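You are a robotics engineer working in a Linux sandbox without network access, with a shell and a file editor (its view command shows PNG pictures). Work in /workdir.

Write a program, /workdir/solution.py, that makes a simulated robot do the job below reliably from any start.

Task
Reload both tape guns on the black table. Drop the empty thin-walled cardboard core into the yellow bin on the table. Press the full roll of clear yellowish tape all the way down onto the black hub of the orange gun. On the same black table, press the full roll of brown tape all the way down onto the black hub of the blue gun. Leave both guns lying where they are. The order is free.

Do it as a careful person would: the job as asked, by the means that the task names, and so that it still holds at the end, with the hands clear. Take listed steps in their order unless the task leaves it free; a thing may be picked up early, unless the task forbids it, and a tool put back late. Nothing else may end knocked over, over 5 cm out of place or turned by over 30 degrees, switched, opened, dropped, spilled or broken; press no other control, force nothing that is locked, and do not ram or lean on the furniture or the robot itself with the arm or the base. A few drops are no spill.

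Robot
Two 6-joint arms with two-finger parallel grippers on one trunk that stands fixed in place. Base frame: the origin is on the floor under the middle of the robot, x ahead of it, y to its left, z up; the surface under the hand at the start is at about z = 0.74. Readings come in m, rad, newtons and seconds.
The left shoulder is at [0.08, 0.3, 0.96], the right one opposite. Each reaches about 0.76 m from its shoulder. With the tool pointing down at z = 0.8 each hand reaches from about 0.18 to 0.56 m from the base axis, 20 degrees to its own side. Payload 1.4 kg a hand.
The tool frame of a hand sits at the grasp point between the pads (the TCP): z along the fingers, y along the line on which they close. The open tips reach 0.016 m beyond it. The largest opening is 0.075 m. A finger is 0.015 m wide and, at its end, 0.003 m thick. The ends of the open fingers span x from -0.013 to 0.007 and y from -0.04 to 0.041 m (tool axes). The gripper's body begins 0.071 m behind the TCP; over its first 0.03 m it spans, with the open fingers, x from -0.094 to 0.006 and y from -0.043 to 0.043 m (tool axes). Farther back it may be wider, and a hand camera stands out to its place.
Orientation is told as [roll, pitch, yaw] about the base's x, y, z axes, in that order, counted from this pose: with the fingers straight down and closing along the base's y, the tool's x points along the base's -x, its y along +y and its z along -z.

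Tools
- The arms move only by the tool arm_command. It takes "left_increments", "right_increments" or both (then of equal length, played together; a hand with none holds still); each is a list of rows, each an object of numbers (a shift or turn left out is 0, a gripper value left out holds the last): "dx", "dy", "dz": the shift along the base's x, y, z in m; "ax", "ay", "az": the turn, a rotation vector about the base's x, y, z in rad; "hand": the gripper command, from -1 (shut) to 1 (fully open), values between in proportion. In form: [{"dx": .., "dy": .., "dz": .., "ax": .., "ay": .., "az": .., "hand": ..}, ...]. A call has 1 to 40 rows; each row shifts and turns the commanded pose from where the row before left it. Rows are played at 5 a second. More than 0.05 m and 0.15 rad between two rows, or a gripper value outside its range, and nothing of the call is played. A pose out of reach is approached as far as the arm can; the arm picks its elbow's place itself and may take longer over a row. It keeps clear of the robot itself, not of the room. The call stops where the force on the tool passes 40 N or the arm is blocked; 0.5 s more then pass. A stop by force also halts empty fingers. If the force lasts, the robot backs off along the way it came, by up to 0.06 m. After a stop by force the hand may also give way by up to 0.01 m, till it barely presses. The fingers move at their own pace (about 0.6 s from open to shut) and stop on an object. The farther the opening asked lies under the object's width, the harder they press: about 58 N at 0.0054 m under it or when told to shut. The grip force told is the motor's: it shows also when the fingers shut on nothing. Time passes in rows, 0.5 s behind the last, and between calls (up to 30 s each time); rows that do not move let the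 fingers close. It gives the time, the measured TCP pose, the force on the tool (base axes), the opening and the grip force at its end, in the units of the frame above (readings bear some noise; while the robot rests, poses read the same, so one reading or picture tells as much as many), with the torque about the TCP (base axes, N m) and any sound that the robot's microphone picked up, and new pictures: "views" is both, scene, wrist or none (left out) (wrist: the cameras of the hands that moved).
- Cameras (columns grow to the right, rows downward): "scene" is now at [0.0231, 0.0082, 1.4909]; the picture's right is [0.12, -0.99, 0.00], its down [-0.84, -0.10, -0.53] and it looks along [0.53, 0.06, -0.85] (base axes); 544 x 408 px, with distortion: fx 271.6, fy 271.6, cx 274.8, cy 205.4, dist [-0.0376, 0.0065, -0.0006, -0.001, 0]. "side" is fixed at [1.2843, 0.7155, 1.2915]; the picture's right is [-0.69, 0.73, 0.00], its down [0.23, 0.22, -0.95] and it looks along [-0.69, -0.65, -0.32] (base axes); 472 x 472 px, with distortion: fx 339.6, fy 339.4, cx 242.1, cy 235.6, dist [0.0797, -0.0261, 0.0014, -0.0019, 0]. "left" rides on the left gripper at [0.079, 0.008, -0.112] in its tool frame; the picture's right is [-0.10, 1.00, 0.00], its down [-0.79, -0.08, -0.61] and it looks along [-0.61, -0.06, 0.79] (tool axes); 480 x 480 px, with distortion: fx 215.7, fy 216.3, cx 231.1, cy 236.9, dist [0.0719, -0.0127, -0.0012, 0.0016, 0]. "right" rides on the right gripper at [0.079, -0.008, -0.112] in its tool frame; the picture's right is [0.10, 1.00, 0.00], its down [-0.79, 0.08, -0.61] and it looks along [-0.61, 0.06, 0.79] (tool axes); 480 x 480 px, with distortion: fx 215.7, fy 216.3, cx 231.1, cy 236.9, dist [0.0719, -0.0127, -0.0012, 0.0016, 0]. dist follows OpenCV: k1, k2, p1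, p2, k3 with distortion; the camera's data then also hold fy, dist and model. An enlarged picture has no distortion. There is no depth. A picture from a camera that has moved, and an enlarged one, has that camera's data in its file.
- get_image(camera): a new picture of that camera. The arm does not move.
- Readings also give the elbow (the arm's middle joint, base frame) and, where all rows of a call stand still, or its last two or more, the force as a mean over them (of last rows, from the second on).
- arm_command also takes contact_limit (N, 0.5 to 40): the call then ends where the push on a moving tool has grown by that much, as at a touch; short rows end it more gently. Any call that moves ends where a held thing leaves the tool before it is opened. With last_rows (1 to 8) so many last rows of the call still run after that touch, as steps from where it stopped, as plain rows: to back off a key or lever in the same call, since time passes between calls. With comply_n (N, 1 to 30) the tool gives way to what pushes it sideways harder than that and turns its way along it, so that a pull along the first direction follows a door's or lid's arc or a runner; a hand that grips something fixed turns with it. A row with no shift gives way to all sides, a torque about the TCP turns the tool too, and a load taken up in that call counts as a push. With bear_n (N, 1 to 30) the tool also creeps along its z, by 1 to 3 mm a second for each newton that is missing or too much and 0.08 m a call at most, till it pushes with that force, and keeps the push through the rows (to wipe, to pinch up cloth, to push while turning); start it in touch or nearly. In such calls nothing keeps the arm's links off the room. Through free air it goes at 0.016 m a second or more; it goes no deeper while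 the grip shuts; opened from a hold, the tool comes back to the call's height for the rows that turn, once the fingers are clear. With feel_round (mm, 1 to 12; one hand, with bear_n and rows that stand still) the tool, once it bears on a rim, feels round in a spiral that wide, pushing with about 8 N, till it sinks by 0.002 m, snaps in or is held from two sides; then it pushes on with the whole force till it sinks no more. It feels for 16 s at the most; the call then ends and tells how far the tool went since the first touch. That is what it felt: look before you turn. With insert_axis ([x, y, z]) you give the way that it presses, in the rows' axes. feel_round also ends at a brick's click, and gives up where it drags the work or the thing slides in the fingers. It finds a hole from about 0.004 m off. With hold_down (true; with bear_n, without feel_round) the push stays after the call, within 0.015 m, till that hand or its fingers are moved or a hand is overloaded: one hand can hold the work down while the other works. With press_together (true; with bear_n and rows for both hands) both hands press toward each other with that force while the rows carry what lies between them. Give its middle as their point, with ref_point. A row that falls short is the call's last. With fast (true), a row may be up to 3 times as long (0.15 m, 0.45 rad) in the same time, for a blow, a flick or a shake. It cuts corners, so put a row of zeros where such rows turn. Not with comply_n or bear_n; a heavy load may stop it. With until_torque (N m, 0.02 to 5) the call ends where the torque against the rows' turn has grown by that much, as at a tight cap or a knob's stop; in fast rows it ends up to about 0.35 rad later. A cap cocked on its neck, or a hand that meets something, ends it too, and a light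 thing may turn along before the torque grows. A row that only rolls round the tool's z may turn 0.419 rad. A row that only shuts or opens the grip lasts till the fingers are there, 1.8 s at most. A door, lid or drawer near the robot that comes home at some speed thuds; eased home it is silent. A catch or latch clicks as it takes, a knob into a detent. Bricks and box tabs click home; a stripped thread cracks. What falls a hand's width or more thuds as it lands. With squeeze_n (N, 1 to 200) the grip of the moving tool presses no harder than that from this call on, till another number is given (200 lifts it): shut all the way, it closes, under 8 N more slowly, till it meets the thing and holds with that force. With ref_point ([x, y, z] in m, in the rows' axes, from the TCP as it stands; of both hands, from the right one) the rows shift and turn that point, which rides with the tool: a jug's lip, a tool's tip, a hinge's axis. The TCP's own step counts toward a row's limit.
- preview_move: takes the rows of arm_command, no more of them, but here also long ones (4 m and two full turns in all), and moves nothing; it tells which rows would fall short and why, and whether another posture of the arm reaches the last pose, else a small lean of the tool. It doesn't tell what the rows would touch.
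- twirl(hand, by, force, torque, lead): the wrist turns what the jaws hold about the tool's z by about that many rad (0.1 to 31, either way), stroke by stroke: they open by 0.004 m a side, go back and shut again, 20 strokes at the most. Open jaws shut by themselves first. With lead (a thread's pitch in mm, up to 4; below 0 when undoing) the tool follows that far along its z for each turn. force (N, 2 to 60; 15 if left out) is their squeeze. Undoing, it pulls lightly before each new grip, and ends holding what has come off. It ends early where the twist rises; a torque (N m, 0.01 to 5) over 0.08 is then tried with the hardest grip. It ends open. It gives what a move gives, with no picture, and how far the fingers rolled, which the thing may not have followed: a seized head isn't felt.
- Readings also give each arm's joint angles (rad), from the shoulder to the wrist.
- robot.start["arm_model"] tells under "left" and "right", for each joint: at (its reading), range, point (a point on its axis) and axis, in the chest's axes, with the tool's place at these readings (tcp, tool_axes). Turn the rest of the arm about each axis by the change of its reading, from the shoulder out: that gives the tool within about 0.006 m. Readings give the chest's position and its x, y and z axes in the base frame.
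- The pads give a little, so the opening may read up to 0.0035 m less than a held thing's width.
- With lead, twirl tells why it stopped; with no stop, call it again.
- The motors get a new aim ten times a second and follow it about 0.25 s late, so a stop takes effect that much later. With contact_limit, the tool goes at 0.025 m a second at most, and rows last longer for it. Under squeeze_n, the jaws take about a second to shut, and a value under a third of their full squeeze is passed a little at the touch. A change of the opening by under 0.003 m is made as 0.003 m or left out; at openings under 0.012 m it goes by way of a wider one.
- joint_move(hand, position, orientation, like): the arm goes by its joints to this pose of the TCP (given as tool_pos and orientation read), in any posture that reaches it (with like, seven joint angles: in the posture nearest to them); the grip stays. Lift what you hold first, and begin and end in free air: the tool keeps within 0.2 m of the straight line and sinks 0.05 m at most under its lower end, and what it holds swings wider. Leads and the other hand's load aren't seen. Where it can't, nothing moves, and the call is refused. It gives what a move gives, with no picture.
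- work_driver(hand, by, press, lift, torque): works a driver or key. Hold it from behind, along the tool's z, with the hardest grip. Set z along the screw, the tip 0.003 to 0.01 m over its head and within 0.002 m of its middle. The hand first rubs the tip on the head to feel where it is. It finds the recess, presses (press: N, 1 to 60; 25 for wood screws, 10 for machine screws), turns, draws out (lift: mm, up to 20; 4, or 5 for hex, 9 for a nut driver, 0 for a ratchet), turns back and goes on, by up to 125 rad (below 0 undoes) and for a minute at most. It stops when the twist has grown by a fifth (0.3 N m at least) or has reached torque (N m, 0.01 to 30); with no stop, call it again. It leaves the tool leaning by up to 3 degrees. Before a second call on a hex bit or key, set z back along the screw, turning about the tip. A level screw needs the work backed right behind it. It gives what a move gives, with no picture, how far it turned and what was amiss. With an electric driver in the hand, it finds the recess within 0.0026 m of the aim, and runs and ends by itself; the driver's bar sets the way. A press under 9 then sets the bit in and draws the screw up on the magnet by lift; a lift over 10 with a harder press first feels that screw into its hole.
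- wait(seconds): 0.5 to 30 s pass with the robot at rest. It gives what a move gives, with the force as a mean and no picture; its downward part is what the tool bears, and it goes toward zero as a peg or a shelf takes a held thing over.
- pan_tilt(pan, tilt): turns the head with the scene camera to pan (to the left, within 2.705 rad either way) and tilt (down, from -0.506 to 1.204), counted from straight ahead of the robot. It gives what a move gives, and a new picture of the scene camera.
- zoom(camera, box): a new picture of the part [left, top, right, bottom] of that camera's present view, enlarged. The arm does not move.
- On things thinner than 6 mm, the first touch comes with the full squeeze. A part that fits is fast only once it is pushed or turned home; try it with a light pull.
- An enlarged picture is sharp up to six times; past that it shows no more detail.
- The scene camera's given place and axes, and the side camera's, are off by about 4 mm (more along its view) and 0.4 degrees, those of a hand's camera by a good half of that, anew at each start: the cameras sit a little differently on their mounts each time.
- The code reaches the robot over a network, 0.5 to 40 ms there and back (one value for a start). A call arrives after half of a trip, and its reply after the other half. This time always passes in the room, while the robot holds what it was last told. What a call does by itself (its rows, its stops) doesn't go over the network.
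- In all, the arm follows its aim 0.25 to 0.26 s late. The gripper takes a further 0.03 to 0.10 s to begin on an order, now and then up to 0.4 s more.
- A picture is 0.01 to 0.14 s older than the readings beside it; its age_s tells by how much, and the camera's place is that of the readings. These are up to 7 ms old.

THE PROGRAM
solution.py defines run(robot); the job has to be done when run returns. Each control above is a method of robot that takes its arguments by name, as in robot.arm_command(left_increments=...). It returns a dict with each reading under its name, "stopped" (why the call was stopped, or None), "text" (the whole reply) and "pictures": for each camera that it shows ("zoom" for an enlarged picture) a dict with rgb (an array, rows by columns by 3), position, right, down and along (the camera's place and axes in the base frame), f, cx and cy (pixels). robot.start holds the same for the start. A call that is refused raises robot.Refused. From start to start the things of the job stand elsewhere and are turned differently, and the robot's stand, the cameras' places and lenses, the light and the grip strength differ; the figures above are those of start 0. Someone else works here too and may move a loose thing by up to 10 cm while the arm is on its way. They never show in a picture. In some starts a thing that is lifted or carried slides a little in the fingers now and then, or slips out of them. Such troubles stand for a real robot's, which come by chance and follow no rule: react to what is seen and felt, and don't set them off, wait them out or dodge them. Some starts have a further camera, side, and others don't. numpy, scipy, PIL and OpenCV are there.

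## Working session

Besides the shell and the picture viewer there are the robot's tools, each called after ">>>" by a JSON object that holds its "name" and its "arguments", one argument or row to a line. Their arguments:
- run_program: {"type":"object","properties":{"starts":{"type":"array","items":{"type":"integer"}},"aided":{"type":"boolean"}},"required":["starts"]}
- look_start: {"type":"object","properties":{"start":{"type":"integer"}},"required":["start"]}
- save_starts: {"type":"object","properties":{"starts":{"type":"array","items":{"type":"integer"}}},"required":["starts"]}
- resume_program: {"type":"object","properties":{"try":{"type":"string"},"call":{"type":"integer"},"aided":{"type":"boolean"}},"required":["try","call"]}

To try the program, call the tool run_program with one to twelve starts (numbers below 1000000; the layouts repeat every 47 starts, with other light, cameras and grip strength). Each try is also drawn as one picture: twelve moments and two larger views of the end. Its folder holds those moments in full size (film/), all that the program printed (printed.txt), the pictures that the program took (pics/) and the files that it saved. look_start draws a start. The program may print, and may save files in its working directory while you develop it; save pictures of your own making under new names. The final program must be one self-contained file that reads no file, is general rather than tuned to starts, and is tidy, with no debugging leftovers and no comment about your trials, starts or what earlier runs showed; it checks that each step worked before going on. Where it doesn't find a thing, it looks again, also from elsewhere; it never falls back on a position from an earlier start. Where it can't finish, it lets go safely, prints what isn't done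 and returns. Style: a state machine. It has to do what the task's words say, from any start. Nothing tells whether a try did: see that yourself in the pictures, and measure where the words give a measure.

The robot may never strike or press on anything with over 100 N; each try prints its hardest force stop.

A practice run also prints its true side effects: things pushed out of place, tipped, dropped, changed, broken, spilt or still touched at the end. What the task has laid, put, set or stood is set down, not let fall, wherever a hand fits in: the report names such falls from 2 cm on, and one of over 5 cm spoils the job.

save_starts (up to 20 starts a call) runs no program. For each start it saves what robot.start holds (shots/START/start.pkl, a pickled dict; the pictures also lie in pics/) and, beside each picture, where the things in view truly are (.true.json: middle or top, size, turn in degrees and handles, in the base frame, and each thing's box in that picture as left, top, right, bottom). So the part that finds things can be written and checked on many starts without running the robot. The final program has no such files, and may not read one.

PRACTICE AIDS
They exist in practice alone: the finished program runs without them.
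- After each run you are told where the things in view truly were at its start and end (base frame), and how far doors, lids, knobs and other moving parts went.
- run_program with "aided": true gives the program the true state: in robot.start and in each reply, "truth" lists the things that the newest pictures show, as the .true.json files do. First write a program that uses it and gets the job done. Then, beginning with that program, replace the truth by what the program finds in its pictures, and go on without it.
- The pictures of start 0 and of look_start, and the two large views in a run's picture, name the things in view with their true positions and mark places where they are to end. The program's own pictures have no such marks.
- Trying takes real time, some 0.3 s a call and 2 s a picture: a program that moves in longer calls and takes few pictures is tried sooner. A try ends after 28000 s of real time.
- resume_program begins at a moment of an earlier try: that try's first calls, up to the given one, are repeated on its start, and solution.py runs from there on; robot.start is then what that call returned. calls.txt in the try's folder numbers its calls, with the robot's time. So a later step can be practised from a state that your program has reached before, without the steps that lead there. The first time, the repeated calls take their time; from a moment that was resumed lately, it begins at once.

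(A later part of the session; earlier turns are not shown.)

```bash
cd /workdir; cat src/a_base.py src/d_arm.py
```

```text
"""Reload two tape guns and drop the spent core into the bin.

The core and the two rolls are all "tubes": each is found by the bright cardboard rim at its
upper end and is taken by its wall. The head camera finds the things and guides each roll
onto its hub; the hand cameras guide the grasps and the pressing. The job is a state machine
that surveys the table after each step and picks the next one from what it sees:

    SURVEY -> CHOOSE -> APPROACH -> GRASP -> DROP            -> SURVEY    (core into the bin)
                                          -> ALIGN -> MOUNT  -> SURVEY    (roll onto its hub)
                                          -> STAND           -> SURVEY    (to a handier place)
                     -> PRESS                                -> SURVEY    (roll all the way down)
                     -> END

A step whose check fails leads to RECOVER, which sets down what is held and clears the hand.
"""
from collections import Counter
from dataclasses import dataclass, field
from enum import Enum, auto

import cv2
import numpy as np
from scipy.ndimage import map_coordinates, maximum_filter
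from scipy.optimize import least_squares, minimize
from scipy.spatial.transform import Rotation, Slerp

# Sizes of the things, in metres.
TABLE = 0.740                                   # height of the table's top
TUBE_HEIGHT = 0.072
BORE, CARD = 0.0384, 0.0421                     # inner and outer radius of the cardboard
RADIUS = {"core": CARD, "clear": 0.058, "brown": 0.056}
TAPE_EDGE, TAPE_INSET = 0.0579, 0.0006          # a full roll's outer edge: radius, depth under the rim
SEAT, HUB_TOP, KNOB_TOP = 0.0063, 0.072, 0.0893  # heights of a gun's parts over the table
ON_HUB = HUB_TOP - 0.005                        # a roll whose foot is lower has the hub in its bore
BIN_SIZE = np.array([0.235, 0.150, 0.125])
GUN_OF = {"clear": "orange", "brown": "blue"}

# Openings of the gripper: the widest, and the play beside a wall when taking it and letting it go.
OPEN = 0.075
GRASP_PLAY = 0.026
RELEASE_PLAY = 0.016
DROP_OPENING = 0.03

# The tilts from which a roll counts as askew, and as lying on its side.
ASKEW, LYING = 0.38, 1.2

# The least scores at which a knob, the bin and a fallen roll count as found.
KNOB_MATCH = 0.58
BIN_MATCH = 1.7
ROLL_MATCH = 1.1

UP = np.array([0.0, 0.0, 1.0])
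FINGERS_DOWN = np.diag([-1.0, 1.0, -1.0])


# ---------------------------------------------------------------- geometry

def wall(kind):
    """The thickness of a tube's wall."""
    return RADIUS[kind] - BORE


def unit(v):
    return v / np.maximum(np.linalg.norm(v, axis=-1, keepdims=True), 1e-12)


def turn(vector):
    return Rotation.from_rotvec(vector).as_matrix()


def turn_vector(matrix):
    return Rotation.from_matrix(matrix).as_rotvec()


def turn_onto(a, b):
    """The smallest rotation that takes the unit vector a to b."""
    return turn(unit(np.cross(a, b)) * angle_between(a, b))


def angle_between(a, b):
    return float(np.arctan2(np.linalg.norm(np.cross(a, b)), a @ b))


def flat(v):
    return np.asarray(v) * [1.0, 1.0, 0.0]


def gap_xy(a, b):
    return float(np.linalg.norm(flat(a - b)))


def heading(angle):
    angle = np.asarray(angle, float)
    return np.stack([np.cos(angle), np.sin(angle), np.zeros_like(angle)], -1)


def bearing(v):
    return float(np.arctan2(v[1], v[0]))


def spokes(normal, count):
    """Unit vectors evenly spread round a normal."""
    return heading(np.arange(count) * 2 * np.pi / count) @ turn_onto(UP, normal).T


def grid(*axes):
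    return np.stack(np.meshgrid(*axes, indexing="ij"), -1)


def span(half, step):
    """Evenly spaced values from -half to half."""
    count = int(round(half / step))
    return np.arange(-count, count + 1) * step


def peaks(score, apart, count):
    """Indices of the highest local maxima of an array."""
    found = np.argwhere((score == maximum_filter(score, apart)) & (score > 0))
    return [tuple(i) for i in sorted(found, key=lambda i: -score[tuple(i)])[:count]]


def polish(score, start, steps):
    """The local maximum of a score near a start, and the score there."""
    simplex = np.vstack([start, start + np.diag(steps)])
    options = dict(initial_simplex=simplex, xatol=steps[0] / 15, fatol=1e-3, maxfev=30 * len(start))
    result = minimize(lambda x: -score(x), start, method="Nelder-Mead", options=options)
    return result.x, -result.fun

# ---------------------------------------------------------------- the arms

CAMERA = np.array([0.079, 0.0, -0.112])         # the hand camera, in the tool's axes
TIP = np.array([0.007, 0.0, 0.016])             # the fingertips' leading corner, likewise
EASY_ELBOW = 0.55                               # the elbow is made straighter only where the work needs it


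class Setback(Exception):
    """A step did not go as planned."""


def tool_axes(yaw, pitch):
    """Tool axes for fingers that close level and lean forward by pitch along a heading."""
    yaw, pitch = np.broadcast_arrays(yaw, pitch)
    ahead, cos, sin = heading(yaw), np.cos(pitch)[..., None], np.sin(pitch)[..., None]
    return np.stack([-cos * ahead - sin * UP, np.cross(UP, ahead), sin * ahead - cos * UP], -1)


def apply(axes, vector):
    return (axes @ np.asarray(vector)[..., None])[..., 0]


class Linkage:
    """Closed-form kinematics of an arm, in the angles swing, shoulder, elbow, bend, lean, roll."""

    def __init__(self, model, chest):
        joints = [0, 1, 3, 4, 5, 6]
        point = np.array(model["point"])[joints] + chest
        axis = unit(np.array(model["axis"])[joints])
        tcp, axes = np.array(model["tcp"]) + chest, np.array(model["tool_axes"]).T
        wrist = point[5] + axis[5] * ((point[4] - point[5]) @ axis[5])
        self.base = np.array([point[0, 0], point[0, 1], point[1, 2]])
        self.offset = gap_xy(point[1], point[0])
        self.upper, self.fore, self.link = np.linalg.norm(np.diff([*point[1:4], wrist], axis=0), axis=1)
        self.wrist = (wrist - tcp) @ axes
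        now = self.angles(tcp, axes)
        sense = []
        for i in range(6):
            nudge = turn(0.01 * axis[i])
            sense.append(np.sign(self.angles(point[i] + nudge @ (tcp - point[i]), nudge @ axes)[i] - now[i]))
        ranges = np.array(model["range"])[joints] - np.array(model["at"])[joints, None]
        self.low, self.high = np.sort(now[:, None] + np.array(sense)[:, None] * ranges, axis=1).T
        self.low[2] = max(self.low[2], 0.25)

    def angles(self, position, axes):
        """The angles that put the tool at a pose."""
        wrist = position + apply(axes, self.wrist) - self.base
        swing = np.arctan2(wrist[..., 1], wrist[..., 0])
        ahead, fingers = heading(swing), axes[..., 2]
        pitch = np.arctan2((fingers * ahead).sum(-1), -fingers[..., 2])
        lean = np.arcsin(np.clip((fingers * np.cross(UP, ahead)).sum(-1), -1, 1))
        out = np.hypot(wrist[..., 0], wrist[..., 1]) - self.offset - self.link * np.sin(pitch)
        rise = wrist[..., 2] + self.link * np.cos(pitch)
        cosine = (out ** 2 + rise ** 2 - self.upper ** 2 - self.fore ** 2) / (2 * self.upper * self.fore)
        elbow = np.arccos(np.clip(cosine, -1, 1)) - np.maximum(cosine - 1, 0)
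        shoulder = np.arctan2(out, rise) - np.arctan2(self.fore * np.sin(elbow), self.upper + self.fore * np.cos(elbow))
        back = tool_axes(swing, pitch)[..., 0]
        roll = np.arctan2((axes[..., 0] * np.cross(fingers, back)).sum(-1), (axes[..., 0] * back).sum(-1))
        return np.stack([swing, shoulder, elbow, np.pi - pitch - shoulder - elbow, lean, roll], -1)

    def joints(self, angles):
        """Places of the shoulder, the elbow, the forearm's end and the wrist."""
        ahead = heading(angles[..., 0])
        slopes = np.cumsum(angles[..., 1:4], -1)[..., None]
        lengths = np.array([self.upper, self.fore, self.link])[:, None]
        links = lengths * (np.sin(slopes) * ahead[..., None, :] + np.cos(slopes) * UP)
        shoulder = (self.base + self.offset * ahead)[..., None, :]
        return np.concatenate([shoulder, shoulder + np.cumsum(links, -2)], -2)

    def pose(self, angles):
        """The tool's pose at these angles."""
        level = tool_axes(angles[..., 0], np.pi - angles[..., 1:4].sum(-1))
        axes = level @ Rotation.from_euler("XZ", angles[..., 4:] * [-1, 1]).as_matrix()
        return self.joints(angles)[..., 3, :] - apply(axes, self.wrist), axes

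    def slack(self, position, axes):
        """How far the joint nearest to its end is from it; below zero the pose is out of reach."""
        angles = self.angles(position, axes)
        return np.minimum(angles - self.low, self.high - angles).min(-1)

    @staticmethod
    def drawn_in(angles, elbow):
        """The angles with the hand drawn toward the shoulder until the elbow is at least that bent."""
        return angles + np.maximum(elbow - angles[..., 2:3], 0) * [0.0, -0.5, 1.0, -0.5, 0.0, 0.0]

    def nearest(self, position, axes):
        """The pose itself or, where that is out of reach, one close to it."""
        if self.slack(position, axes) >= 0:
            return position, axes
        return self.pose(np.clip(self.drawn_in(self.angles(position, axes), self.low[2]), self.low, self.high))

    def heed_stop(self, position, axes):
        """An arm that is stopped nearly at full stretch is not stretched that far again."""
        elbow = self.angles(position, axes)[2]
        if elbow < EASY_ELBOW:
            self.low[2] = max(self.low[2], elbow + 0.06)


@dataclass
class Load:
    """A tube in the fingers: its rim's centre and normal in the tool's axes."""
    kind: str
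    centre: np.ndarray
    normal: np.ndarray

    @property
    def in_sight(self):
        """Whether the hand camera stands far enough above the rim to measure it."""
        return (CAMERA - self.centre) @ self.normal > 0.03

    @property
    def depth(self):
        """How far the fingertips reach into the tube."""
        return (self.centre - TIP) @ self.normal

    def rim(self, position, axes):
        return Rim(position + apply(axes, self.centre), apply(axes, self.normal))

    def balls(self):
        """Balls (x, y, z, radius) that fill the tube, in the tool's axes."""
        out, size = spokes(self.normal, 12), 0.012
        top, bottom = (self.centre - depth * self.normal for depth in (size, TUBE_HEIGHT - size))
        ring = (RADIUS[self.kind] - size) * out
        rings = [top + ring, bottom + ring, bottom + 0.02 * out[::3]]
        return np.pad(np.concatenate(rings), ((0, 0), (0, 1)), constant_values=size)


def hand_balls(opening):
    """Balls (x, y, z, radius) that fill the gripper and its camera, in the tool's axes."""
    finger = [(0.003, 0.002, 0.012, 0.004), (-0.006, 0.002, 0.012, 0.004), (0.001, 0.004, -0.006, 0.006),
              (-0.014, 0.003, -0.006, 0.005), (-0.001, 0.008, -0.026, 0.009), (-0.024, 0.006, -0.026, 0.008),
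              (-0.004, 0.012, -0.047, 0.012), (-0.04, 0.01, -0.047, 0.012), (-0.006, 0.016, -0.068, 0.014),
              (-0.045, 0.014, -0.068, 0.014), (-0.084, 0.008, -0.068, 0.011)]
    fingers = [(x, side * (opening / 2 + y), z, r) for side in (1, -1) for x, y, z, r in finger]
    body = [(x, y, -0.09, 0.022) for x in (-0.015, -0.045, -0.075) for y in (-0.024, 0.024)]
    wrist = [(-0.044, 0, -0.13, 0.034), (-0.044, 0, -0.17, 0.04)]
    camera = [(0.02, 0, -0.126, 0.01), (0.05, 0, -0.124, 0.01), (0.085, 0, -0.12, 0.026)]
    return np.array(fingers + body + wrist + camera)


class Arm:
    """One arm: what it was last told, what it reads, and its moves.

    The soft joints stop short of what they are told, so the arm keeps a lead (shift and turn)
    that it adds to its orders.
    """

    def __init__(self, link, name):
        self.link, self.name = link, name
        self.linkage = Linkage(link.reply["arm_model"][name], np.array(link.reply["chest position"]))
        self.load = None
        self.opening = OPEN
        self.told = self.pose
        self.lead = np.zeros(6)
        outward = np.sign(self.linkage.base[1]) * 1.45
        aside = flat(self.linkage.base) + 0.26 * heading(outward) + (TABLE + 0.235) * UP
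        self.rest = aside, tool_axes(outward, 0.0)

    @property
    def pose(self):
        reply = self.link.reply
        axes = Rotation.from_euler("xyz", reply[self.name + "_orientation"]).as_matrix() @ FINGERS_DOWN
        return np.array(reply[self.name + "_tool_pos"], float), axes

    @property
    def gap(self):
        return self.link.reply[self.name + "_finger_gap"]

    @property
    def push(self):
        """The upward force on the tool."""
        return self.link.reply[self.name + "_wrist_force"][2]

    @property
    def parked(self):
        return gap_xy(self.pose[0], self.rest[0]) < 0.05

    def pinches(self, kind):
        """Whether the fingers are shut on something as thick as that tube's wall."""
        return self.opening == 0 and max(wall(kind) - 0.005, 0.002) < self.gap < wall(kind) + 0.007

    def balls(self, position, axes, opening, load=None):
        """The hand, and what it holds, as balls in the base frame."""
        local = hand_balls(opening) if load is None else np.vstack([hand_balls(opening), load.balls()])
        return position[..., None, :] + local[:, :3] @ np.swapaxes(axes, -1, -2), local[:, 3]

    def play(self, poses, opening=None, still=0):
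        """Send the tool through the poses, a row each, then stand for some rows."""
        rows, (position, axes) = [], self.told
        for next_position, next_axes in (self.linkage.nearest(*pose) for pose in poses):
            step = np.r_[next_position - position, turn_vector(next_axes @ axes.T)]
            parts = int(max(np.linalg.norm(step[:3]) / 0.049, np.linalg.norm(step[3:]) / 0.148)) + 1
            rows += [dict(zip(("dx", "dy", "dz", "ax", "ay", "az"), map(float, step / parts))) for _ in range(parts)]
            position, axes = next_position, next_axes
        rows += [{"dx": 0.0} for _ in range(still)]
        if opening is not None:
            rows[0]["hand"] = float(np.clip(2 * opening / OPEN - 1, -1, 1))
            self.opening = opening
        for first in range(0, len(rows), 40):
            reply = self.link.call("arm_command", **{self.name + "_increments": rows[first:first + 40]})
            if reply["stopped"] or "as far as the arm can" in reply["text"]:
                self.told, self.lead = self.pose, np.zeros(6)
                self.linkage.heed_stop(*self.told)
                raise Setback(f"the {self.name} arm stopped: {reply['stopped'] or 'out of reach'}")
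        self.told = position, axes

    def line(self, position, axes, pace=0.02, opening=None, still=1):
        """Tell the tool a straight way to a pose."""
        start, start_axes = self.told
        spin = turn_vector(axes @ start_axes.T)
        count = int(max(np.linalg.norm(position - start) / pace, np.linalg.norm(spin) / 0.08)) + 1
        shares = np.arange(1, count + 1) / count
        self.play([(start + (position - start) * s, turn(spin * s) @ start_axes) for s in shares], opening, still)

    def steer(self, position, axes, pace=0.012):
        """Move to a pose, leading the soft joints by what they fell short the last time."""
        self.line(position + self.lead[:3], turn(self.lead[3:]) @ axes, pace)
        return self.learn(position, axes)

    def settle(self, position, axes, within=0.003):
        """Steer to a pose again and again until the tool is there."""
        for _ in range(4):
            if abs(self.steer(position, axes)[:3]).max() < within:
                break

    def learn(self, position, axes):
        """Add to the lead how far the tool is from a pose that it was to reach; gives that miss."""
        reached, reached_axes = self.pose
        miss = np.r_[position - reached, turn_vector(axes @ reached_axes.T)]
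        limit = np.repeat([0.035, 0.1], 3)
        self.lead = np.clip(self.lead + miss, -limit, limit)
        return miss

    def take_lead(self):
        """Take the lead from what the tool is told now; gives the tool's pose."""
        self.lead = np.zeros(6)
        self.learn(*self.told)
        return self.pose

    def rise(self, height):
        """Go straight up, at first in short steps that hold the tool to its line."""
        position, axes = self.take_lead()
        for step in (0.01, 0.02, height):
            self.steer(position + step * UP, axes, pace=0.015)

    def push_down(self, distance, force):
        """Sink straight by a distance, or until the tool presses with a force; gives the distance left."""
        position, axes = self.take_lead()
        left, ordered, lift = distance, 0.0, self.lead[2]
        while left > 0.003:
            lag, strain = ordered - (distance - left), self.pose[0][2] - self.told[0][2]
            if lag > 0.1 or strain > 0.06 or (lag > 0.012 and self.push > force):
                break
            ordered += min(left, 0.01)
            self.lead[2] = lift
            self.steer(position - ordered * UP, axes, pace=0.006)
            left = distance - (position[2] - self.pose[0][2])
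        return left

    def relax(self):
        """Stop straining against what the tool rests on."""
        self.line(*self.pose)
        self.lead = np.zeros(6)

    def grip(self, opening):
        self.play([], opening, still=4)


class Link:
    """The robot, with its newest readings."""

    def __init__(self, robot):
        self.robot, self.reply = robot, robot.start

    def call(self, name, **arguments):
        try:
            reply = getattr(self.robot, name)(**arguments)
        except self.robot.Refused as refusal:
            raise Setback(f"{name} was refused: {refusal}") from refusal
        if "left_tool_pos" in reply:
            self.reply = reply
        return reply
```

```bash
cd /workdir; cat src/f_plan.py
```

```text
# ---------------------------------------------------------------- planning

GRIP_LENGTH, GRIP_DEPTH = 0.026, 0.017          # how far the fingers reach along a wall, and at least down it
HOVER = 0.075                                   # height over a rim from which the hand comes down
WAY_CLEARANCE, SAG = 0.025, 0.13                # room kept on the way, and more per squared metre of reach
BENT_ELBOW = 0.75                               # a straighter arm has little reach left to make up for its sag
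YAWS = np.radians(np.arange(-180.0, 180.0, 10.0))


def nominal_load(kind, pitch, side):
    """Where an upright tube lies in a hand that takes its wall; side is where its middle is."""
    axes = tool_axes(0.0, pitch)
    middle = (RADIUS[kind] + BORE) / 2 - 0.001
    depth = max(GRIP_LENGTH * np.cos(pitch), GRIP_DEPTH)
    centre = axes @ TIP + [0.009 * np.cos(pitch) - depth * np.tan(pitch) / 2, side * middle, depth]
    return Load(kind, centre @ axes, UP @ axes)


def pose_for(load, centre, axes):
    """The tool's pose that puts a load's rim at a centre."""
    return centre - apply(axes, load.centre), axes


def rate(arm, world, position, axes, opening, without, load=None):
    """The cost of poses for nearness to joint ends and obstacles; infinite where they won't do."""
    angles, slack = arm.linkage.angles(position, axes), arm.linkage.slack(position, axes)
    centres, radii = arm.balls(position, axes, opening, load)
    clear = world.clearance(centres, radii, without)
    shoulder, elbow = (arm.linkage.joints(angles)[..., i, None, :] for i in (0, 1))
    upper = shoulder + np.linspace(0, 1, 6)[:, None] * (elbow - shoulder)
    camera = position + apply(axes, CAMERA)
    clear = np.minimum(clear, np.linalg.norm(upper - camera[..., None, :], axis=-1).min(-1) - 0.08)
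    cost = 4 * np.maximum(0.3 - slack, 0) + 100 * np.maximum(0.025 - clear, 0) + 0.25 * abs(angles[..., 4:]).sum(-1)
    cost += 2 * np.maximum(np.linalg.norm(position - arm.linkage.base, axis=-1) - 0.45, 0)
    return np.where((slack > 0.07) & (clear > 0.005), cost, np.inf)


def stretch_cost(arm, position, axes):
    """The cost of poses for how straight they make the elbow."""
    return 4 * np.maximum(BENT_ELBOW - arm.linkage.angles(position, axes)[..., 2], 0)


def hiding_cost(arm, eye, load, position, axes):
    """The cost of poses for how much of a held rim the arm hides from the head camera."""
    centres, radii = arm.balls(position, axes, wall(load.kind))
    joints = arm.linkage.joints(arm.linkage.angles(position, axes))
    limbs = [joints[..., i, :] * (1 - share) + joints[..., i + 1, :] * share
             for i, count in ((1, 5), (2, 3)) for share in np.linspace(0, 1, count)]
    centres = np.concatenate([centres, np.stack(limbs, -2)], -2) - eye
    radii = np.r_[radii, np.full(len(limbs), 0.045)]
    rim = position[..., None, :] + (load.centre + CARD * spokes(load.normal, 16)) @ np.swapaxes(axes, -1, -2) - eye
    along = unit(rim) @ np.swapaxes(centres, -1, -2)
    off = (centres ** 2).sum(-1)[..., None, :] - along ** 2
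    hidden = ((off < radii ** 2) & (along < np.linalg.norm(rim, axis=-1)[..., None])).any(-1).mean(-1)
    return 8 * np.maximum(hidden - 0.25, 0)


def best_axes(arm, world, load, rim, heights, opening, without, eye=None):
    """The best way round a tube for a hand that holds it at some heights over a rim: cost and tool axes."""
    straight = turn_onto(FINGERS_DOWN @ load.normal, UP) @ FINGERS_DOWN
    ways = turn_onto(UP, rim.normal) @ turn(np.multiply.outer(YAWS, UP)) @ straight
    centres = rim.centre + np.multiply.outer(heights, rim.normal)
    position, axes = pose_for(load, centres, np.repeat(ways[:, None], len(heights), 1))
    cost = rate(arm, world, position, axes, opening, without)
    if eye is not None:
        cost += hiding_cost(arm, eye, load, position, axes)
    cost = cost.max(1) + stretch_cost(arm, position, axes).max(1)
    return cost.min(), ways[cost.argmin()]


def standing_at(spot, lift=0.0):
    """The rim of a tube that stands upright at a spot, or that much above it."""
    return Rim(flat(spot) + (TABLE + TUBE_HEIGHT + lift) * UP, UP)


def plan_pick(arm, world, load, rim):
    return best_axes(arm, world, load, rim, [0.0, 0.04, HOVER, 0.1], wall(load.kind) + GRASP_PLAY, [load.kind])


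def plan_mount(arm, world, load, eye):
    colour = GUN_OF[load.kind]
    seat = standing_at(world.guns[colour].foot, SEAT)
    opening = wall(load.kind) + RELEASE_PLAY
    return best_axes(arm, world, load, seat, [0.012, 0.06, 0.135], opening, [load.kind, colour], eye)


def plan_stand(arm, world, load, spot):
    return best_axes(arm, world, load, standing_at(spot), [0.0, 0.04, 0.1], wall(load.kind) + GRASP_PLAY, [load.kind])


def plan_drop(arm, world, load, eye):
    """The best pose from which to let the core go into the bin: cost, and position, axes, the way down to it."""
    own = grid(span(0.06, 0.015), span(0.014, 0.007), [0.0]).reshape(-1, 3)
    spots = world.bin.to_base(own)
    toward = bearing(world.bin.foot - arm.linkage.base)
    turns = grid(toward + span(0.6, 0.15), np.radians(np.arange(10.0, 91.0, 10.0))).reshape(-1, 2)
    axes = tool_axes(*turns.T)
    tilt = np.arccos(np.clip(apply(axes, load.normal)[:, 2], -1, 1))
    middle = load.centre - TUBE_HEIGHT / 2 * load.normal
    above = TABLE + BIN_SIZE[2] + 0.08
    position = spots[:, None] - apply(axes, middle) + (above - TABLE) * UP
    spot, way = np.nonzero((arm.linkage.slack(position, axes) > 0.07) & (tilt < 1.15))
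    if not len(spot):
        return np.inf, None
    position, axes = position[spot, way], axes[way]
    body = load.balls()
    inside = world.bin.to_own(position[:, None] + body[:, :3] @ np.swapaxes(axes, -1, -2))
    room = ((BIN_SIZE[:2] / 2 - [0.012, 0.005] - abs(inside[..., :2])).min(-1) - body[:, 3]).min(1)
    cost = np.where(room > 0.008, 100 * np.maximum(0.03 - room, 0), np.inf)
    cost += 1.5 * tilt[way] ** 2 + 0.5 * abs(turns[way, 0] - toward) + stretch_cost(arm, position, axes)
    keep = np.argsort(cost)[:60]
    cost = cost[keep] + 0.6 * hiding_cost(arm, eye, load, position[keep], axes[keep])
    sinks = np.arange(0.0, 0.15, 0.02)
    position = position[keep, None] - np.multiply.outer(sinks, UP)
    axes = np.repeat(axes[keep, None], len(sinks), 1)
    on_way = np.maximum.accumulate(rate(arm, world, position, axes, DROP_OPENING, ["core"], load), 1)
    cost = cost[:, None] + on_way + 10 * (sinks[-1] - sinks)
    best = np.unravel_index(cost.argmin(), cost.shape)
    return cost[best], (position[best], axes[best], sinks[best[1]])


def plan_press(arm, world, kind, rim):
    """The best way to put both open fingertips on a roll's face: cost, axes, TCP from the rim."""
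    ways = grid(YAWS, np.radians(np.arange(10.0, 66.0, 5.0)), [-1.0, 1.0]).reshape(-1, 3)
    axes = tool_axes(ways[:, 0], ways[:, 1])
    chord = 0.027 * ways[:, 2:] * heading(ways[:, 0])
    offset = chord - apply(axes, TIP)
    heights = np.array([-0.004, 0.03, HOVER])
    position = rim.centre + offset[:, None] + np.multiply.outer(heights, UP)
    stack = np.repeat(axes[:, None], len(heights), 1)
    cost = rate(arm, world, position, stack, OPEN, [kind, GUN_OF[kind]]).max(1)
    cost += np.where(arm.linkage.slack(position[:, 0] - 0.04 * UP, axes) > 0.05, 0, np.inf)
    cost += 1.5 * abs(ways[:, 1] - 0.35) + 0.3 * (ways[:, 2] > 0) + 400 * chord @ flat(rim.normal)
    best = cost.argmin()
    return cost[best], axes[best], offset[best]


@dataclass
class Errand:
    """One tube's trip: which arm takes it how by which rim, and to where ("hub", "bin" or "table")."""
    cost: float
    arm: Arm
    load: Load
    rim: Rim
    axes: np.ndarray
    goal: str
    spot: np.ndarray = None


def holds(kind):
    """The ways to hold a tube, with what each costs."""
    best = 0.6 if kind == "core" else 0.4
    for pitch in np.radians(np.arange(0.0, 41.0 if kind == "core" else 61.0, 5.0)):
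        for side in (1, -1):
            yield 2.5 * abs(pitch - best), nominal_load(kind, pitch, side)


def rank_holds(arms, kind, ending):
    """Every arm and hold for which an ending can be planned, the cheapest first."""
    ways = [(cost + ending(arm, load)[0], arm, load) for arm in arms for cost, load in holds(kind)]
    return sorted((way for way in ways if np.isfinite(way[0])), key=lambda way: way[0])


def best_errand(world, rim, ways, goal, spot=None):
    """The cheapest of the ranked ways with which the tube can also be picked up, or None."""
    best = None
    for cost, arm, load in ways:
        if best and cost >= best.cost:
            break
        for end in [rim, Rim(rim.foot, -rim.normal)] if rim.tilt > LYING else [rim]:
            extra, axes = plan_pick(arm, world, load, end)
            if np.isfinite(extra) and (best is None or cost + extra < best.cost):
                best = Errand(cost + extra, arm, load, end, axes, goal, spot)
    return best


def free_spots(world, kind):
    """Places with room for a tube; they lie between where things stand or stood, so they are on the table."""
    feet = world.ground + [rim.foot for rim in world.tubes.values()] + [gun.foot for gun in world.guns.values()]
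    feet += [gun.to_base([0.19, 0.025, 0]) for gun in world.guns.values()]
    hull = cv2.convexHull(np.array(feet, np.float32)[:, :2].copy())
    spots = grid(np.arange(0.2, 0.8, 0.03), span(0.7, 0.03), [TABLE + 0.03]).reshape(-1, 3)
    spots = spots[[cv2.pointPolygonTest(hull, (float(x), float(y)), True) > -0.01 for x, y, _ in spots]]
    ring = spots[:, None] + np.vstack([np.zeros(3), (RADIUS[kind] - 0.005) * spokes(UP, 12), 0.025 * spokes(UP, 6)])
    return spots[world.clearance(ring, 0.005, [kind]) > 0.02]


def plan_relay(arms, world, kind, ways):
    """A trip to a free place from which the tube can be brought home."""
    rim = world.tubes[kind]
    options = []
    for spot in free_spots(world, kind):
        onward = best_errand(world, standing_at(spot), ways[:3], "table")
        if onward and gap_xy(spot, rim.centre) > 0.04:
            options.append((onward.cost + 2 * gap_xy(spot, rim.centre), spot))
    for _, spot in sorted(options, key=lambda option: option[0])[:8]:
        stands = rank_holds(arms, kind, lambda arm, load: plan_stand(arm, world, load, spot))
        errand = best_errand(world, rim, stands, "table", spot)
        if errand:
            return errand
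    return None


def plan_errand(arms, world, kind, eye, relay):
    """The trip that brings a tube home or, with relay and failing that, nearer to it.

    A roll that crowds its hub is first stood on the table, so that the hub can be seen afresh.
    """
    rim, gun = world.tubes[kind], world.guns.get(GUN_OF.get(kind))
    ending, goal = (plan_mount, "hub") if gun else (plan_drop, "bin")
    ways = rank_holds(arms, kind, lambda arm, load: ending(arm, world, load, eye))
    errand = best_errand(world, rim, ways, goal)
    if ways and ((relay and errand is None) or (gun and rim.crowds(gun))):
        return plan_relay(arms, world, kind, ways) or errand
    return errand


def ladder(linkage, position, axes, floor):
    """The arm's angles at steps above a pose, from a floor up; the steps draw in rather than stretch the arm."""
    steps = position + np.multiply.outer(np.arange(0.0, 0.25, 0.015), UP)
    angles = linkage.angles(steps, np.repeat(axes[None], len(steps), 0))
    angles = linkage.drawn_in(angles, min(angles[0, 2], max(EASY_ELBOW, linkage.low[2])))
    room = np.minimum(np.delete(angles - linkage.low, 2, 1).min(1), (linkage.high - angles).min(1))
    top = max(np.minimum.accumulate(room > 0.15).sum(), 1)
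    return angles[min((steps[:, 2] < floor).sum(), top - 1):top]


def low_stretch(arm, world, goal, wanted, without):
    """Poses by which a load goes toward a goal just over the table, for as far as that way is free."""
    position, axes = arm.told
    centres, radii = arm.balls(position, axes, arm.gap, arm.load)
    lift = max(TABLE + wanted + 0.005 - (centres[:, 2] - radii).min(), 0.0)
    shares = np.linspace(0, 1, 30)[:, None]
    positions = position + lift * UP + shares * flat(goal[0] - position)
    turns = turn(shares * turn_vector(goal[1] @ axes.T)) @ axes
    clear = world.clearance(*arm.balls(positions, turns, arm.gap, arm.load), without)
    free = np.minimum.accumulate((clear >= wanted) & (arm.linkage.slack(positions, turns) > 0.15))
    return list(zip(positions[free], turns[free]))


def plan_way(arm, world, goal, without):
    """Poses from where the tool is told to be to a goal: up as far as needed, across, and down.

    A full roll tumbles far if it falls from a height, so it goes up only where something is in its way.
    """
    linkage, start = arm.linkage, [arm.told]
    wanted = WAY_CLEARANCE + SAG * max(gap_xy(end[0], linkage.base) for end in (arm.told, goal)) ** 2
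    if arm.load and arm.load.kind != "core":
        start += low_stretch(arm, world, goal, wanted, without)
    ends = start[-1], goal
    floor = TABLE if arm.load else max(end[0][2] for end in ends)
    here, there = (ladder(linkage, *end, floor) for end in ends)
    heights = grid(*(linkage.pose(steps)[0][:, 2] for steps in (here, there)))
    effort = 4 * heights.max(-1) + heights.sum(-1)
    best = None
    for i, j in sorted(np.ndindex(effort.shape), key=effort.__getitem__):
        path = linkage.pose(here[i] + np.linspace(0, 1, 40)[:, None] * (there[j] - here[i]))
        clear = world.clearance(*arm.balls(*path, max(arm.gap, arm.opening), arm.load), without).min()
        if best is None or clear > best[0] + 0.002:
            best = clear, path
        if clear >= wanted:
            break
    if best[0] < 0.003:
        raise Setback(f"no free way for the {arm.name} arm")
    note('way', best[0] * 1000, 'low', gap_xy(start[0][0], start[-1][0]), 'z', ends[0][0][2], best[1][0][0, 2], best[1][0][:, 2].max(), best[1][0][-1, 2], goal[0][2])
    return paced([*start, *zip(*best[1]), goal], 0.028 if arm.load else 0.04)


def paced(poses, pace):
    """A way through poses, cut into rows of about `pace` metres that start and end gently."""
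    positions = np.array([position for position, _ in poses])
    turns = Rotation.from_matrix([axes for _, axes in poses])
    shifts, spins = np.linalg.norm(np.diff(positions, axis=0), axis=1), (turns[1:] * turns[:-1].inv()).magnitude()
    times = np.r_[0, np.cumsum(np.maximum(shifts / pace, spins / 0.12) + 1e-6)]
    count = int(times[-1] * 1.15) + 2
    share = np.arange(1, count + 1) / count
    moments = np.minimum(times[-1] * (share - 0.5 * np.sin(2 * np.pi * share) / (2 * np.pi)), times[-1])
    places = np.stack([np.interp(moments, times, values) for values in positions.T], -1)
    return list(zip(places, Slerp(times, turns)(moments).as_matrix()))
```

```bash
cd /workdir; cat src/g_job.py; cat build.py; cat dev_tail.py; cat lg.sh tl.sh
```

```text
# ---------------------------------------------------------------- the job

HEAD_TILT = 0.95
HEAD_POSES = [(0.0, HEAD_TILT), (0.6, HEAD_TILT), (-0.6, HEAD_TILT), (0.0, 0.7), (0.0, 1.2)]
MOST_TRIPS, MOST_PRESSES = 8, 4                 # for each tube
MOST_SETBACKS = 24                              # after so many, no new step is begun
SEATED_WITHIN = 0.003                           # a roll this near to its seat is home
SAFE_DEPTH = 0.010                              # a shallower hold is taken anew
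TIP_ROOM = 0.011                                # kept over a hub, as a fingertip can wedge between hub and roll
CORE_PATCH = 400                                # square millimetres of the bin's yellow that a core in it hides
TOUCH_FORCE, MOUNT_FORCE, PRESS_FORCE = 8.0, 16.0, 14.0
UNDONE = {"core": "the empty core is not in the yellow bin",
          "clear": "the clear roll is not pressed home on the orange gun",
          "brown": "the brown roll is not pressed home on the blue gun"}


class State(Enum):
    SURVEY = auto()
    CHOOSE = auto()
    APPROACH = auto()
    GRASP = auto()
    DROP = auto()
    ALIGN = auto()
    MOUNT = auto()
    STAND = auto()
    PRESS = auto()
    RECOVER = auto()
    END = auto()


class Job:
    """The state machine. Each state is a method that returns the next state or raises a Setback."""

    def __init__(self, robot):
        self.link = Link(robot)
        self.arms = [Arm(self.link, name) for name in ("left", "right")]
        self.eyes = Eyes(self.link)
        self.world = World()
        self.kind = self.arm = self.errand = self.held = self.empty_bin = None
        self.finished = set()
        self.trips, self.presses = Counter(), Counter()
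        self.setbacks = []

    def run(self):
        steps = {State.SURVEY: self.survey, State.CHOOSE: self.choose, State.APPROACH: self.approach,
                 State.GRASP: self.grasp, State.DROP: self.drop, State.ALIGN: self.align, State.MOUNT: self.mount,
                 State.STAND: self.stand, State.PRESS: self.press, State.RECOVER: self.recover}
        state = State.SURVEY
        while state is not State.END:
            try:
                state = steps[state]()
            except Setback as setback:
                print(f"Setback in {state.name}: {setback}.")
                self.setbacks.append(state)
                state = State.RECOVER if len(self.setbacks) < MOST_SETBACKS + 4 else State.END
        for kind, text in UNDONE.items():
            if not self.done(kind):
                print(f"Not done: {text}.")

    # -- what several states share

    def done(self, kind):
        """Whether the last survey shows a tube where it belongs; a roll must have been pressed, too."""
        rim, height = self.world.tubes.get(kind), self.world.over_seat(kind)
        if kind == "core":
            return self.world.in_bin(rim.centre) if rim else kind in self.finished
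        return kind in self.finished and height is not None and height < SEATED_WITHIN

    def workable(self, kind):
        """Whether a tube still needs work, and it and its goal have been found."""
        goal = self.world.bin if kind == "core" else self.world.guns.get(GUN_OF[kind])
        return goal is not None and kind in self.world.tubes and not self.done(kind)

    def travel(self, arm, goal, opening=None, without=()):
        """Move an arm to a pose by a way that is clear of the things."""
        arm.play(plan_way(arm, self.world, goal, without), opening, still=1)
        arm.lead = np.zeros(6)
        arm.learn(*goal)

    def park(self):
        """Bring both hands to the sides, clear of the things and out of the head camera's view."""
        for arm in self.arms:
            if not arm.parked:
                self.travel(arm, arm.rest, without=[self.kind])
                arm.told = arm.pose

    def rim_near(self, view, rim, **options):
        return find_rim(view, rim.centre, rim.normal, full=self.kind != "core", **options)

    def sight(self, rim, within):
        """A tube by the hand camera: its rim as the arm must aim for it, and the hand's skew."""
        seen = self.rim_near(self.eyes.from_hand(self.arm), rim, within=0.03, lean=0.12)
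        if seen:
            skew, position = turn_onto(rim.normal, seen.normal), self.arm.pose[0]
            centre = position + skew.T @ (seen.centre - position)
            note('bias', (centre - rim.centre) * 1000, np.degrees(turn_vector(skew)), seen.support)
            if np.linalg.norm(centre - rim.centre) < within:
                return Rim(centre, rim.normal), skew
        raise Setback(f"the {self.kind} tube isn't where it was")

    def check_hold(self):
        """See that the tube is in the fingers, and measure how it lies there."""
        arm = self.arm
        if not arm.pinches(self.kind):
            raise Setback(f"the {self.kind} tube isn't in the hand")
        if arm.load.in_sight:
            position, axes = arm.pose
            seen = self.rim_near(self.eyes.from_hand(arm), arm.load.rim(position, axes), least=0.35, lean=0.2)
            if seen is None:
                raise Setback(f"the {self.kind} tube isn't seen in the hand")
            arm.load = Load(self.kind, (seen.centre - position) @ axes, seen.normal @ axes)
            note('load', arm.load.centre * 1000, np.degrees(arm.load.normal), 'depth', (arm.load.centre - TIP) @ arm.load.normal * 1000, seen.support)

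    def check_bin(self):
        """See whether the core has arrived: it hides yellow that showed while the bin was empty."""
        self.eyes.overview()
        hidden = (self.empty_bin > 0.5) & (self.eyes.bin_mouth(self.world.bin) < 0.25)
        self.empty_bin = None
        note('core patch', hidden.sum())
        if hidden.sum() > CORE_PATCH:
            self.finished.add("core")

    def held_rim(self):
        """The held tube's rim as the head camera sees it, or None; it may hang well under what the arm reads."""
        expected = self.arm.load.rim(*self.arm.pose)
        for within, least in ((0.025, 0.4), (0.05, 0.5)):
            view = self.eyes.close_up(expected.centre, 0.03 + 2 * within)
            rim = self.rim_near(view, expected, within=within, least=least, lean=0.2)
            note('held', within, rim and ((rim.centre - expected.centre) * 1000, rim.support))
            if rim:
                return rim
        return None

    def seek_fallen(self, kind, gun):
        """Look on for a roll that wasn't found standing. It may hide the knob of its gun, given as last seen."""
        world = self.world
        rim, found = world.tubes.get(kind), world.guns.get(GUN_OF[kind])
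        for pan, tilt in HEAD_POSES:
            if rim is None:
                self.eyes.aim(pan, tilt)
                rim = self.eyes.find_fallen(kind, gun)
        if rim is None:
            return
        world.tubes[kind] = rim
        plausible = found and min(gap_xy(found.foot, rim.foot), gap_xy(found.foot, gun.foot)) < 0.035
        if rim.crowds(gun) and not plausible:
            perched = rim.tilt < LYING and gap_xy(rim.foot, gun.foot) < RADIUS[kind]
            world.guns[GUN_OF[kind]] = Placed(flat(rim.foot) + TABLE * UP, gun.heading) if perched else gun

    def let_go(self, play):
        """Open the fingers on a tube that has its support, and draw them out of it."""
        arm = self.arm
        arm.relax()
        arm.grip(wall(self.kind) + play)
        arm.load = None
        arm.rise(0.06)

    # -- the states

    def survey(self):
        """Take the arms out of the way and look at the whole table."""
        self.park()
        if self.empty_bin is not None:
            self.check_bin()
        last, world = self.world, World(ground=self.world.ground)
        wanted = set(RADIUS) - (self.finished & {"core"})
        for pan, tilt in HEAD_POSES:
            self.eyes.aim(pan, tilt)
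            world.bin = world.bin or self.eyes.find_bin()
            self.eyes.find_tubes(world, wanted)
            for colour in GUN_OF.values():
                gun = world.guns.get(colour) or self.eyes.find_gun(colour, last.guns.get(colour))
                if gun:
                    world.guns[colour] = gun
            if world.bin and len(world.guns) == len(GUN_OF) and wanted <= set(world.tubes):
                break
        self.world = world
        for kind, colour in GUN_OF.items():
            gun = last.guns.get(colour) or world.guns.get(colour)
            if gun:
                self.seek_fallen(kind, gun)
        return State.CHOOSE

    def choose(self):
        """Pick the next step from what the table shows."""
        if len(self.setbacks) >= MOST_SETBACKS:
            return State.END
        todo = [kind for kind in RADIUS if self.workable(kind)]
        on_hub = [kind for kind in todo if self.world.over_seat(kind) is not None]
        for kind in on_hub:
            if self.presses[kind] < MOST_PRESSES:
                self.kind = kind
                self.presses[kind] += 1
                return State.PRESS
        loose = [kind for kind in todo if kind not in on_hub and self.trips[kind] < MOST_TRIPS]
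        for relay in (False, True):
            for kind in loose:
                self.errand = plan_errand(self.arms, self.world, kind, self.eyes.whole.position, relay)
                if self.errand:
                    self.kind, self.arm = kind, self.errand.arm
                    self.finished.discard(kind)
                    self.trips[kind] += 1
                    self.face_goal()
                    return State.APPROACH
        return State.END

    def face_goal(self):
        """Turn the head to where the tube is to go, and take a fresh look at that place."""
        goal = self.world.bin if self.kind == "core" else self.world.guns[GUN_OF[self.kind]]
        self.eyes.aim(bearing(goal.foot), HEAD_TILT)
        if self.kind == "core":
            self.world.bin = self.eyes.find_bin() or goal
            self.empty_bin = self.eyes.bin_mouth(self.world.bin)
        elif self.errand.goal == "hub":
            foot = self.eyes.knob_near(goal.foot, GUN_OF[self.kind])
            if foot is None:
                raise Setback(f"the {GUN_OF[self.kind]} gun's hub isn't where it was")
            goal.foot = foot

    def approach(self):
        """Bring the open fingers round the tube's wall, guided by the hand camera."""
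        arm, load, axes, rim = self.arm, self.errand.load, self.errand.axes, self.errand.rim
        self.travel(arm, pose_for(load, rim.centre + HOVER * rim.normal, axes), wall(self.kind) + GRASP_PLAY)
        for leeway, height, within in ((0.04, 0.04, 0.005), (0.012, 0.0, 0.003)):
            rim, skew = self.sight(rim, leeway)
            arm.settle(pose_for(load, rim.centre + height * rim.normal, axes)[0], skew @ axes, within)
        if load.in_sight:
            rim, _ = self.sight(rim, 0.012)
        miss = pose_for(load, rim.centre, axes)[0] - arm.pose[0]
        note('miss', miss * 1000, arm.lead * 1000)
        if np.linalg.norm(miss) > 0.009:
            raise Setback("the fingers don't get down beside the wall")
        return State.GRASP

    def grasp(self):
        """Shut the fingers, lift a little and see that the tube came along."""
        arm = self.arm
        arm.grip(0.0)
        if not arm.pinches(self.kind):
            raise Setback(f"the fingers shut to {arm.gap * 1000:.0f} mm, which isn't the wall")
        arm.load = self.errand.load
        arm.rise(0.05)
        self.check_hold()
        if arm.load.depth < SAFE_DEPTH:
            raise Setback(f"the {self.kind} tube hangs on the very fingertips")
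        return {"bin": State.DROP, "hub": State.ALIGN, "table": State.STAND}[self.errand.goal]

    def drop(self):
        """Carry the core into the bin's mouth, guided by the head camera, and let it go."""
        arm = self.arm
        cost, way = plan_drop(arm, self.world, arm.load, self.eyes.whole.position)
        if not np.isfinite(cost):
            raise Setback("the bin can't be reached with this hold")
        position, axes, sink = way
        self.travel(arm, (position + sink * UP, axes), without=["core"])
        if self.eyes.has_moved(self.world.bin.foot, "yellow"):
            raise Setback("the bin isn't where it was")
        self.check_hold()
        error = np.zeros(3)
        for share in (0.8, 0.4, 0.0):
            seen = self.held_rim()
            if seen:
                error = arm.load.rim(*arm.pose).centre - seen.centre
            note('drop shift', error * 1000, 'sink', sink, 'aim', self.world.bin.to_own(way[0] + axes @ (arm.load.centre - 0.036 * arm.load.normal)) * 1000)
            arm.steer(position + flat(error) + min(error[2] + share * sink, sink) * UP, axes)
        arm.grip(DROP_OPENING)
        arm.grip(0.0)
        if arm.pinches("core"):
            raise Setback("the core hangs on a finger")
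        arm.load = None
        arm.rise(max(sink - max(error[2], 0.0), 0.02))
        return State.SURVEY

    def align(self):
        """Carry the roll over its hub and line it up, guided by the head camera."""
        arm, colour = self.arm, GUN_OF[self.kind]
        hub = self.world.guns[colour].foot
        cost, axes = plan_mount(arm, self.world, arm.load, self.eyes.whole.position)
        if not np.isfinite(cost):
            raise Setback("the hub can't be reached with this hold")
        self.travel(arm, pose_for(arm.load, standing_at(hub, 0.14).centre, axes), without=[self.kind])
        if self.eyes.has_moved(hub, colour):
            raise Setback(f"the {colour} gun isn't where it was")
        self.check_hold()
        for attempt, height in enumerate((0.125, 0.11, 0.096, 0.084, 0.084, 0.084, 0.096, 0.084, 0.084, 0.084, 0.084)):
            rim = self.held = self.held_rim()
            if rim is None:
                raise Setback(f"the head camera doesn't see the held {self.kind} roll")
            note('align', (rim.foot - hub) * 1000, np.degrees(rim.normal[:2]), rim.support)
            leeway = max(1.0, attempt / 6)
            if rim.foot[2] < TABLE + 0.092 and gap_xy(rim.foot, hub) < 0.0025 * leeway and rim.tilt < 0.025 * leeway:
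                return State.MOUNT
            (position, axes), straight = arm.pose, turn_onto(rim.normal, UP)
            arm.steer(hub + height * UP + straight @ (position - rim.foot), straight @ axes)
        raise Setback("the roll can't be lined up with the hub")

    def mount(self):
        """Push the roll down over the hub until the inner finger nears the hub's top, and let it go."""
        arm = self.arm
        lowest = max(HUB_TOP + TIP_ROOM + arm.load.depth - TUBE_HEIGHT, SEAT)
        left = arm.push_down(self.held.foot[2] - TABLE - lowest, MOUNT_FORCE)
        note('mount left', left * 1000)
        if lowest + left > 0.045:
            rim = self.held_rim()
            if rim is None or rim.foot[2] > TABLE + ON_HUB:
                raise Setback("the roll jams on top of the hub")
        self.let_go(RELEASE_PLAY)
        return State.SURVEY

    def stand(self):
        """Set the held tube down on the free place nearest to the errand's spot."""
        arm, last = self.arm, self.world.tubes[self.kind]
        spots = [*free_spots(self.world, self.kind), *([last.foot] if last.low else [])]
        for spot in sorted(spots, key=lambda spot: gap_xy(spot, self.errand.spot)):
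            cost, axes = plan_stand(arm, self.world, arm.load, spot)
            if np.isfinite(cost):
                goal = pose_for(arm.load, standing_at(spot, 0.045).centre, axes)
                self.travel(arm, goal, without=[self.kind])
                arm.steer(*goal)
                arm.push_down(0.09, TOUCH_FORCE)
                self.let_go(GRASP_PLAY)
                return State.SURVEY
        raise Setback("no free place is within reach")

    def press(self):
        """Press on the roll's face with both fingertips."""
        rim = self.world.tubes[self.kind]
        options = [(plan_press(arm, self.world, self.kind, rim), arm) for arm in self.arms]
        (cost, axes, offset), arm = min(options, key=lambda option: option[0][0])
        if not np.isfinite(cost):
            raise Setback("no hand reaches the roll to press it")
        self.arm = arm
        self.travel(arm, (rim.centre + offset + HOVER * UP, axes), OPEN)
        for leeway, height in ((0.04, 0.035), (0.012, 0.012)):
            rim, skew = self.sight(rim, leeway)
            arm.settle(rim.centre + offset + height * UP, skew @ axes, 0.005)
        arm.push_down(0.1, PRESS_FORCE * (1.7 if self.kind in self.finished else 1.0))
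        note('pressed', arm.push, (arm.pose[0] - rim.centre - offset) * 1000)
        arm.relax()
        arm.rise(0.06)
        self.finished.add(self.kind)
        return State.SURVEY

    def recover(self):
        """Get the hand clear after a setback; a tube that is still held is set down first."""
        arm = self.arm
        if arm is None or arm.parked:
            return State.SURVEY
        if arm.load and arm.pinches(self.kind):
            if self.setbacks[-2:] != [State.STAND] * 2:
                self.errand.spot = self.world.tubes[self.kind].foot
                if arm.push > TOUCH_FORCE:
                    arm.relax()
                arm.rise(0.05)
                return State.STAND
            arm.push_down(0.3, TOUCH_FORCE)
        if arm.opening == 0:
            self.let_go(GRASP_PLAY)
        else:
            arm.relax()
            arm.rise(0.06)
        return State.SURVEY


def run(robot):
    Job(robot).run()
import glob,sys,re
parts=[open(f).read().strip('\n') for f in sorted(glob.glob('/workdir/src/[a-y]_*.py'))]
s='\n\n\n'.join(parts)+'\n'
if len(sys.argv)>1: s+=open(sys.argv[1]).read()
else: s=''.join(l for l in s.splitlines(True) if not re.match(r'\s*note\(',l))
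open('/workdir/solution.py','w').write(s)


# ---- dev wrapper
import pickle as _pk, time as _tm, traceback as _tb
np.set_printoptions(suppress=True, linewidth=200, precision=1)
_LOG = []
_F = []
_N = {'empty tape core': 'core', 'clear tape roll': 'clear', 'brown tape stock roll': 'brown', 'orange tape gun hub': 'Ohub',
      'blue tape gun hub': 'Bhub', 'parts bin': 'bin'}


_print = print


def print(*a):
    if str(a[0]).startswith('Not done'):
        _print(*a)
    note('PRINT', *a)


def note(*a):
    if not _F:
        _F.append(open('log.txt', 'w'))
    _print('      #', *[round(float(x), 3) if isinstance(x, (float, np.floating)) else x for x in a], file=_F[0], flush=True)


class _Proxy:
    def __init__(s, robot):
        s.robot, s.start, s.Refused, s.n, s.last = robot, robot.start, robot.Refused, 0, {}
        s.show(robot.start)

    def show(s, r):
        out = []
        for t in r.get('truth', []):
            if t['name'] in _N:
                v = (t.get('centre', t.get('top')), t.get('tilt'), t.get('yaw') if _N[t['name']] in ('Ohub', 'Bhub', 'bin') else None)
                if s.last.get(t['name']) != v:
                    out.append('%s %s t%s y%s' % (_N[t['name']], *v))
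                s.last[t['name']] = v
        if out:
            note('   TRUE', ' | '.join(out))

    def __getattr__(s, name):
        def call(**k):
            r = getattr(s.robot, name)(**k)
            s.n += 1
            _LOG.append((name, k, {a: b for a, b in r.items() if a != 'pictures'}))
            line = '%d %s' % (s.n, name)
            if name == 'arm_command':
                h = 'left' if 'left_increments' in k else 'right'
                line += ' %s n%d t%.1f pos%s gap %.4f F%s' % (h[0], len(k[h + '_increments']), r['time_s'], r[h + '_tool_pos'], r[h + '_finger_gap'], r[h + '_wrist_force'])
                extra = [l for l in r['text'].split('\n') if l.split(':')[0] not in r]
                if extra or r['stopped']:
                    line += ' !! %s %s' % (r['stopped'], extra)
            else:
                line += ' ' + str(k.get('camera', k))
            note(line)
            s.show(r)
            return r
        return call


def _wrap(name):
    f = getattr(Job, name)

    def g(self):
        t = _tm.process_time()
        note('=====', name.upper(), self.kind)
        try:
            r = f(self)
        except Setback as e:
            note('SETBACK', e)
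            raise
        if name == 'survey':
            w = self.world
            note('world', {k: (np.round(v.centre * 1000, 1).tolist(), round(np.degrees(v.tilt), 1)) for k, v in w.tubes.items()},
                 {k: np.round(v.foot[:2] * 1000, 1).tolist() for k, v in w.guns.items()}, w.bin and (np.round(w.bin.foot[:2], 3).tolist(), round(np.degrees(w.bin.heading))))
        if name == 'choose' and r is State.APPROACH:
            e = self.errand
            note('errand', self.kind, e.arm.name, 'pitch', round(np.degrees(np.arctan2(-e.load.normal[0], -e.load.normal[2]))), 'side', int(np.sign(e.load.centre[1])), 'yaw', round(np.degrees(bearing(np.cross(e.axes[:, 1], UP)))), 'cost', e.cost, e.goal, e.spot)
        note('cpu', _tm.process_time() - t)
        return r
    setattr(Job, name, g)


for _s in State:
    if _s is not State.END:
        _wrap(_s.name.lower())


def run(robot):
    try:
        Job(_Proxy(robot)).run()
    except Exception:
        note(_tb.format_exc())
        raise
    finally:
        _pk.dump(_LOG, open('log.pkl', 'wb'))
#!/bin/bash
# lg.sh run from to
sed -n "${2:-1},${3:-\$}p" runs/$1/log.txt | grep -v 'zoom scene\|get_image\|cpu' | sed 's/^ *# //; s/np.float64//g; s/arm_command //' | cut -c1-${4:-170}
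for d in runs/$1_start*; do echo "--- $d"; grep -E "HACK|fallen|# tip |SETBACK|TRUE|errand|=====" $d/log.txt | sed 's/^ *# *//' | awk '/^=====/{st=$2; next} /^TRUE/{if(st=="TIP"||$0~/hub/)print; next} /^fallen/{if($NF>0.95)print; next} {print}' | cut -c1-150 | uniq; done
```

```bash
cd /workdir; python3 build.py dev_tail.py; python3 -c "import ast;ast.parse(open('solution.py').read())"; wc -l solution.py
```

```text
1765 solution.py
```

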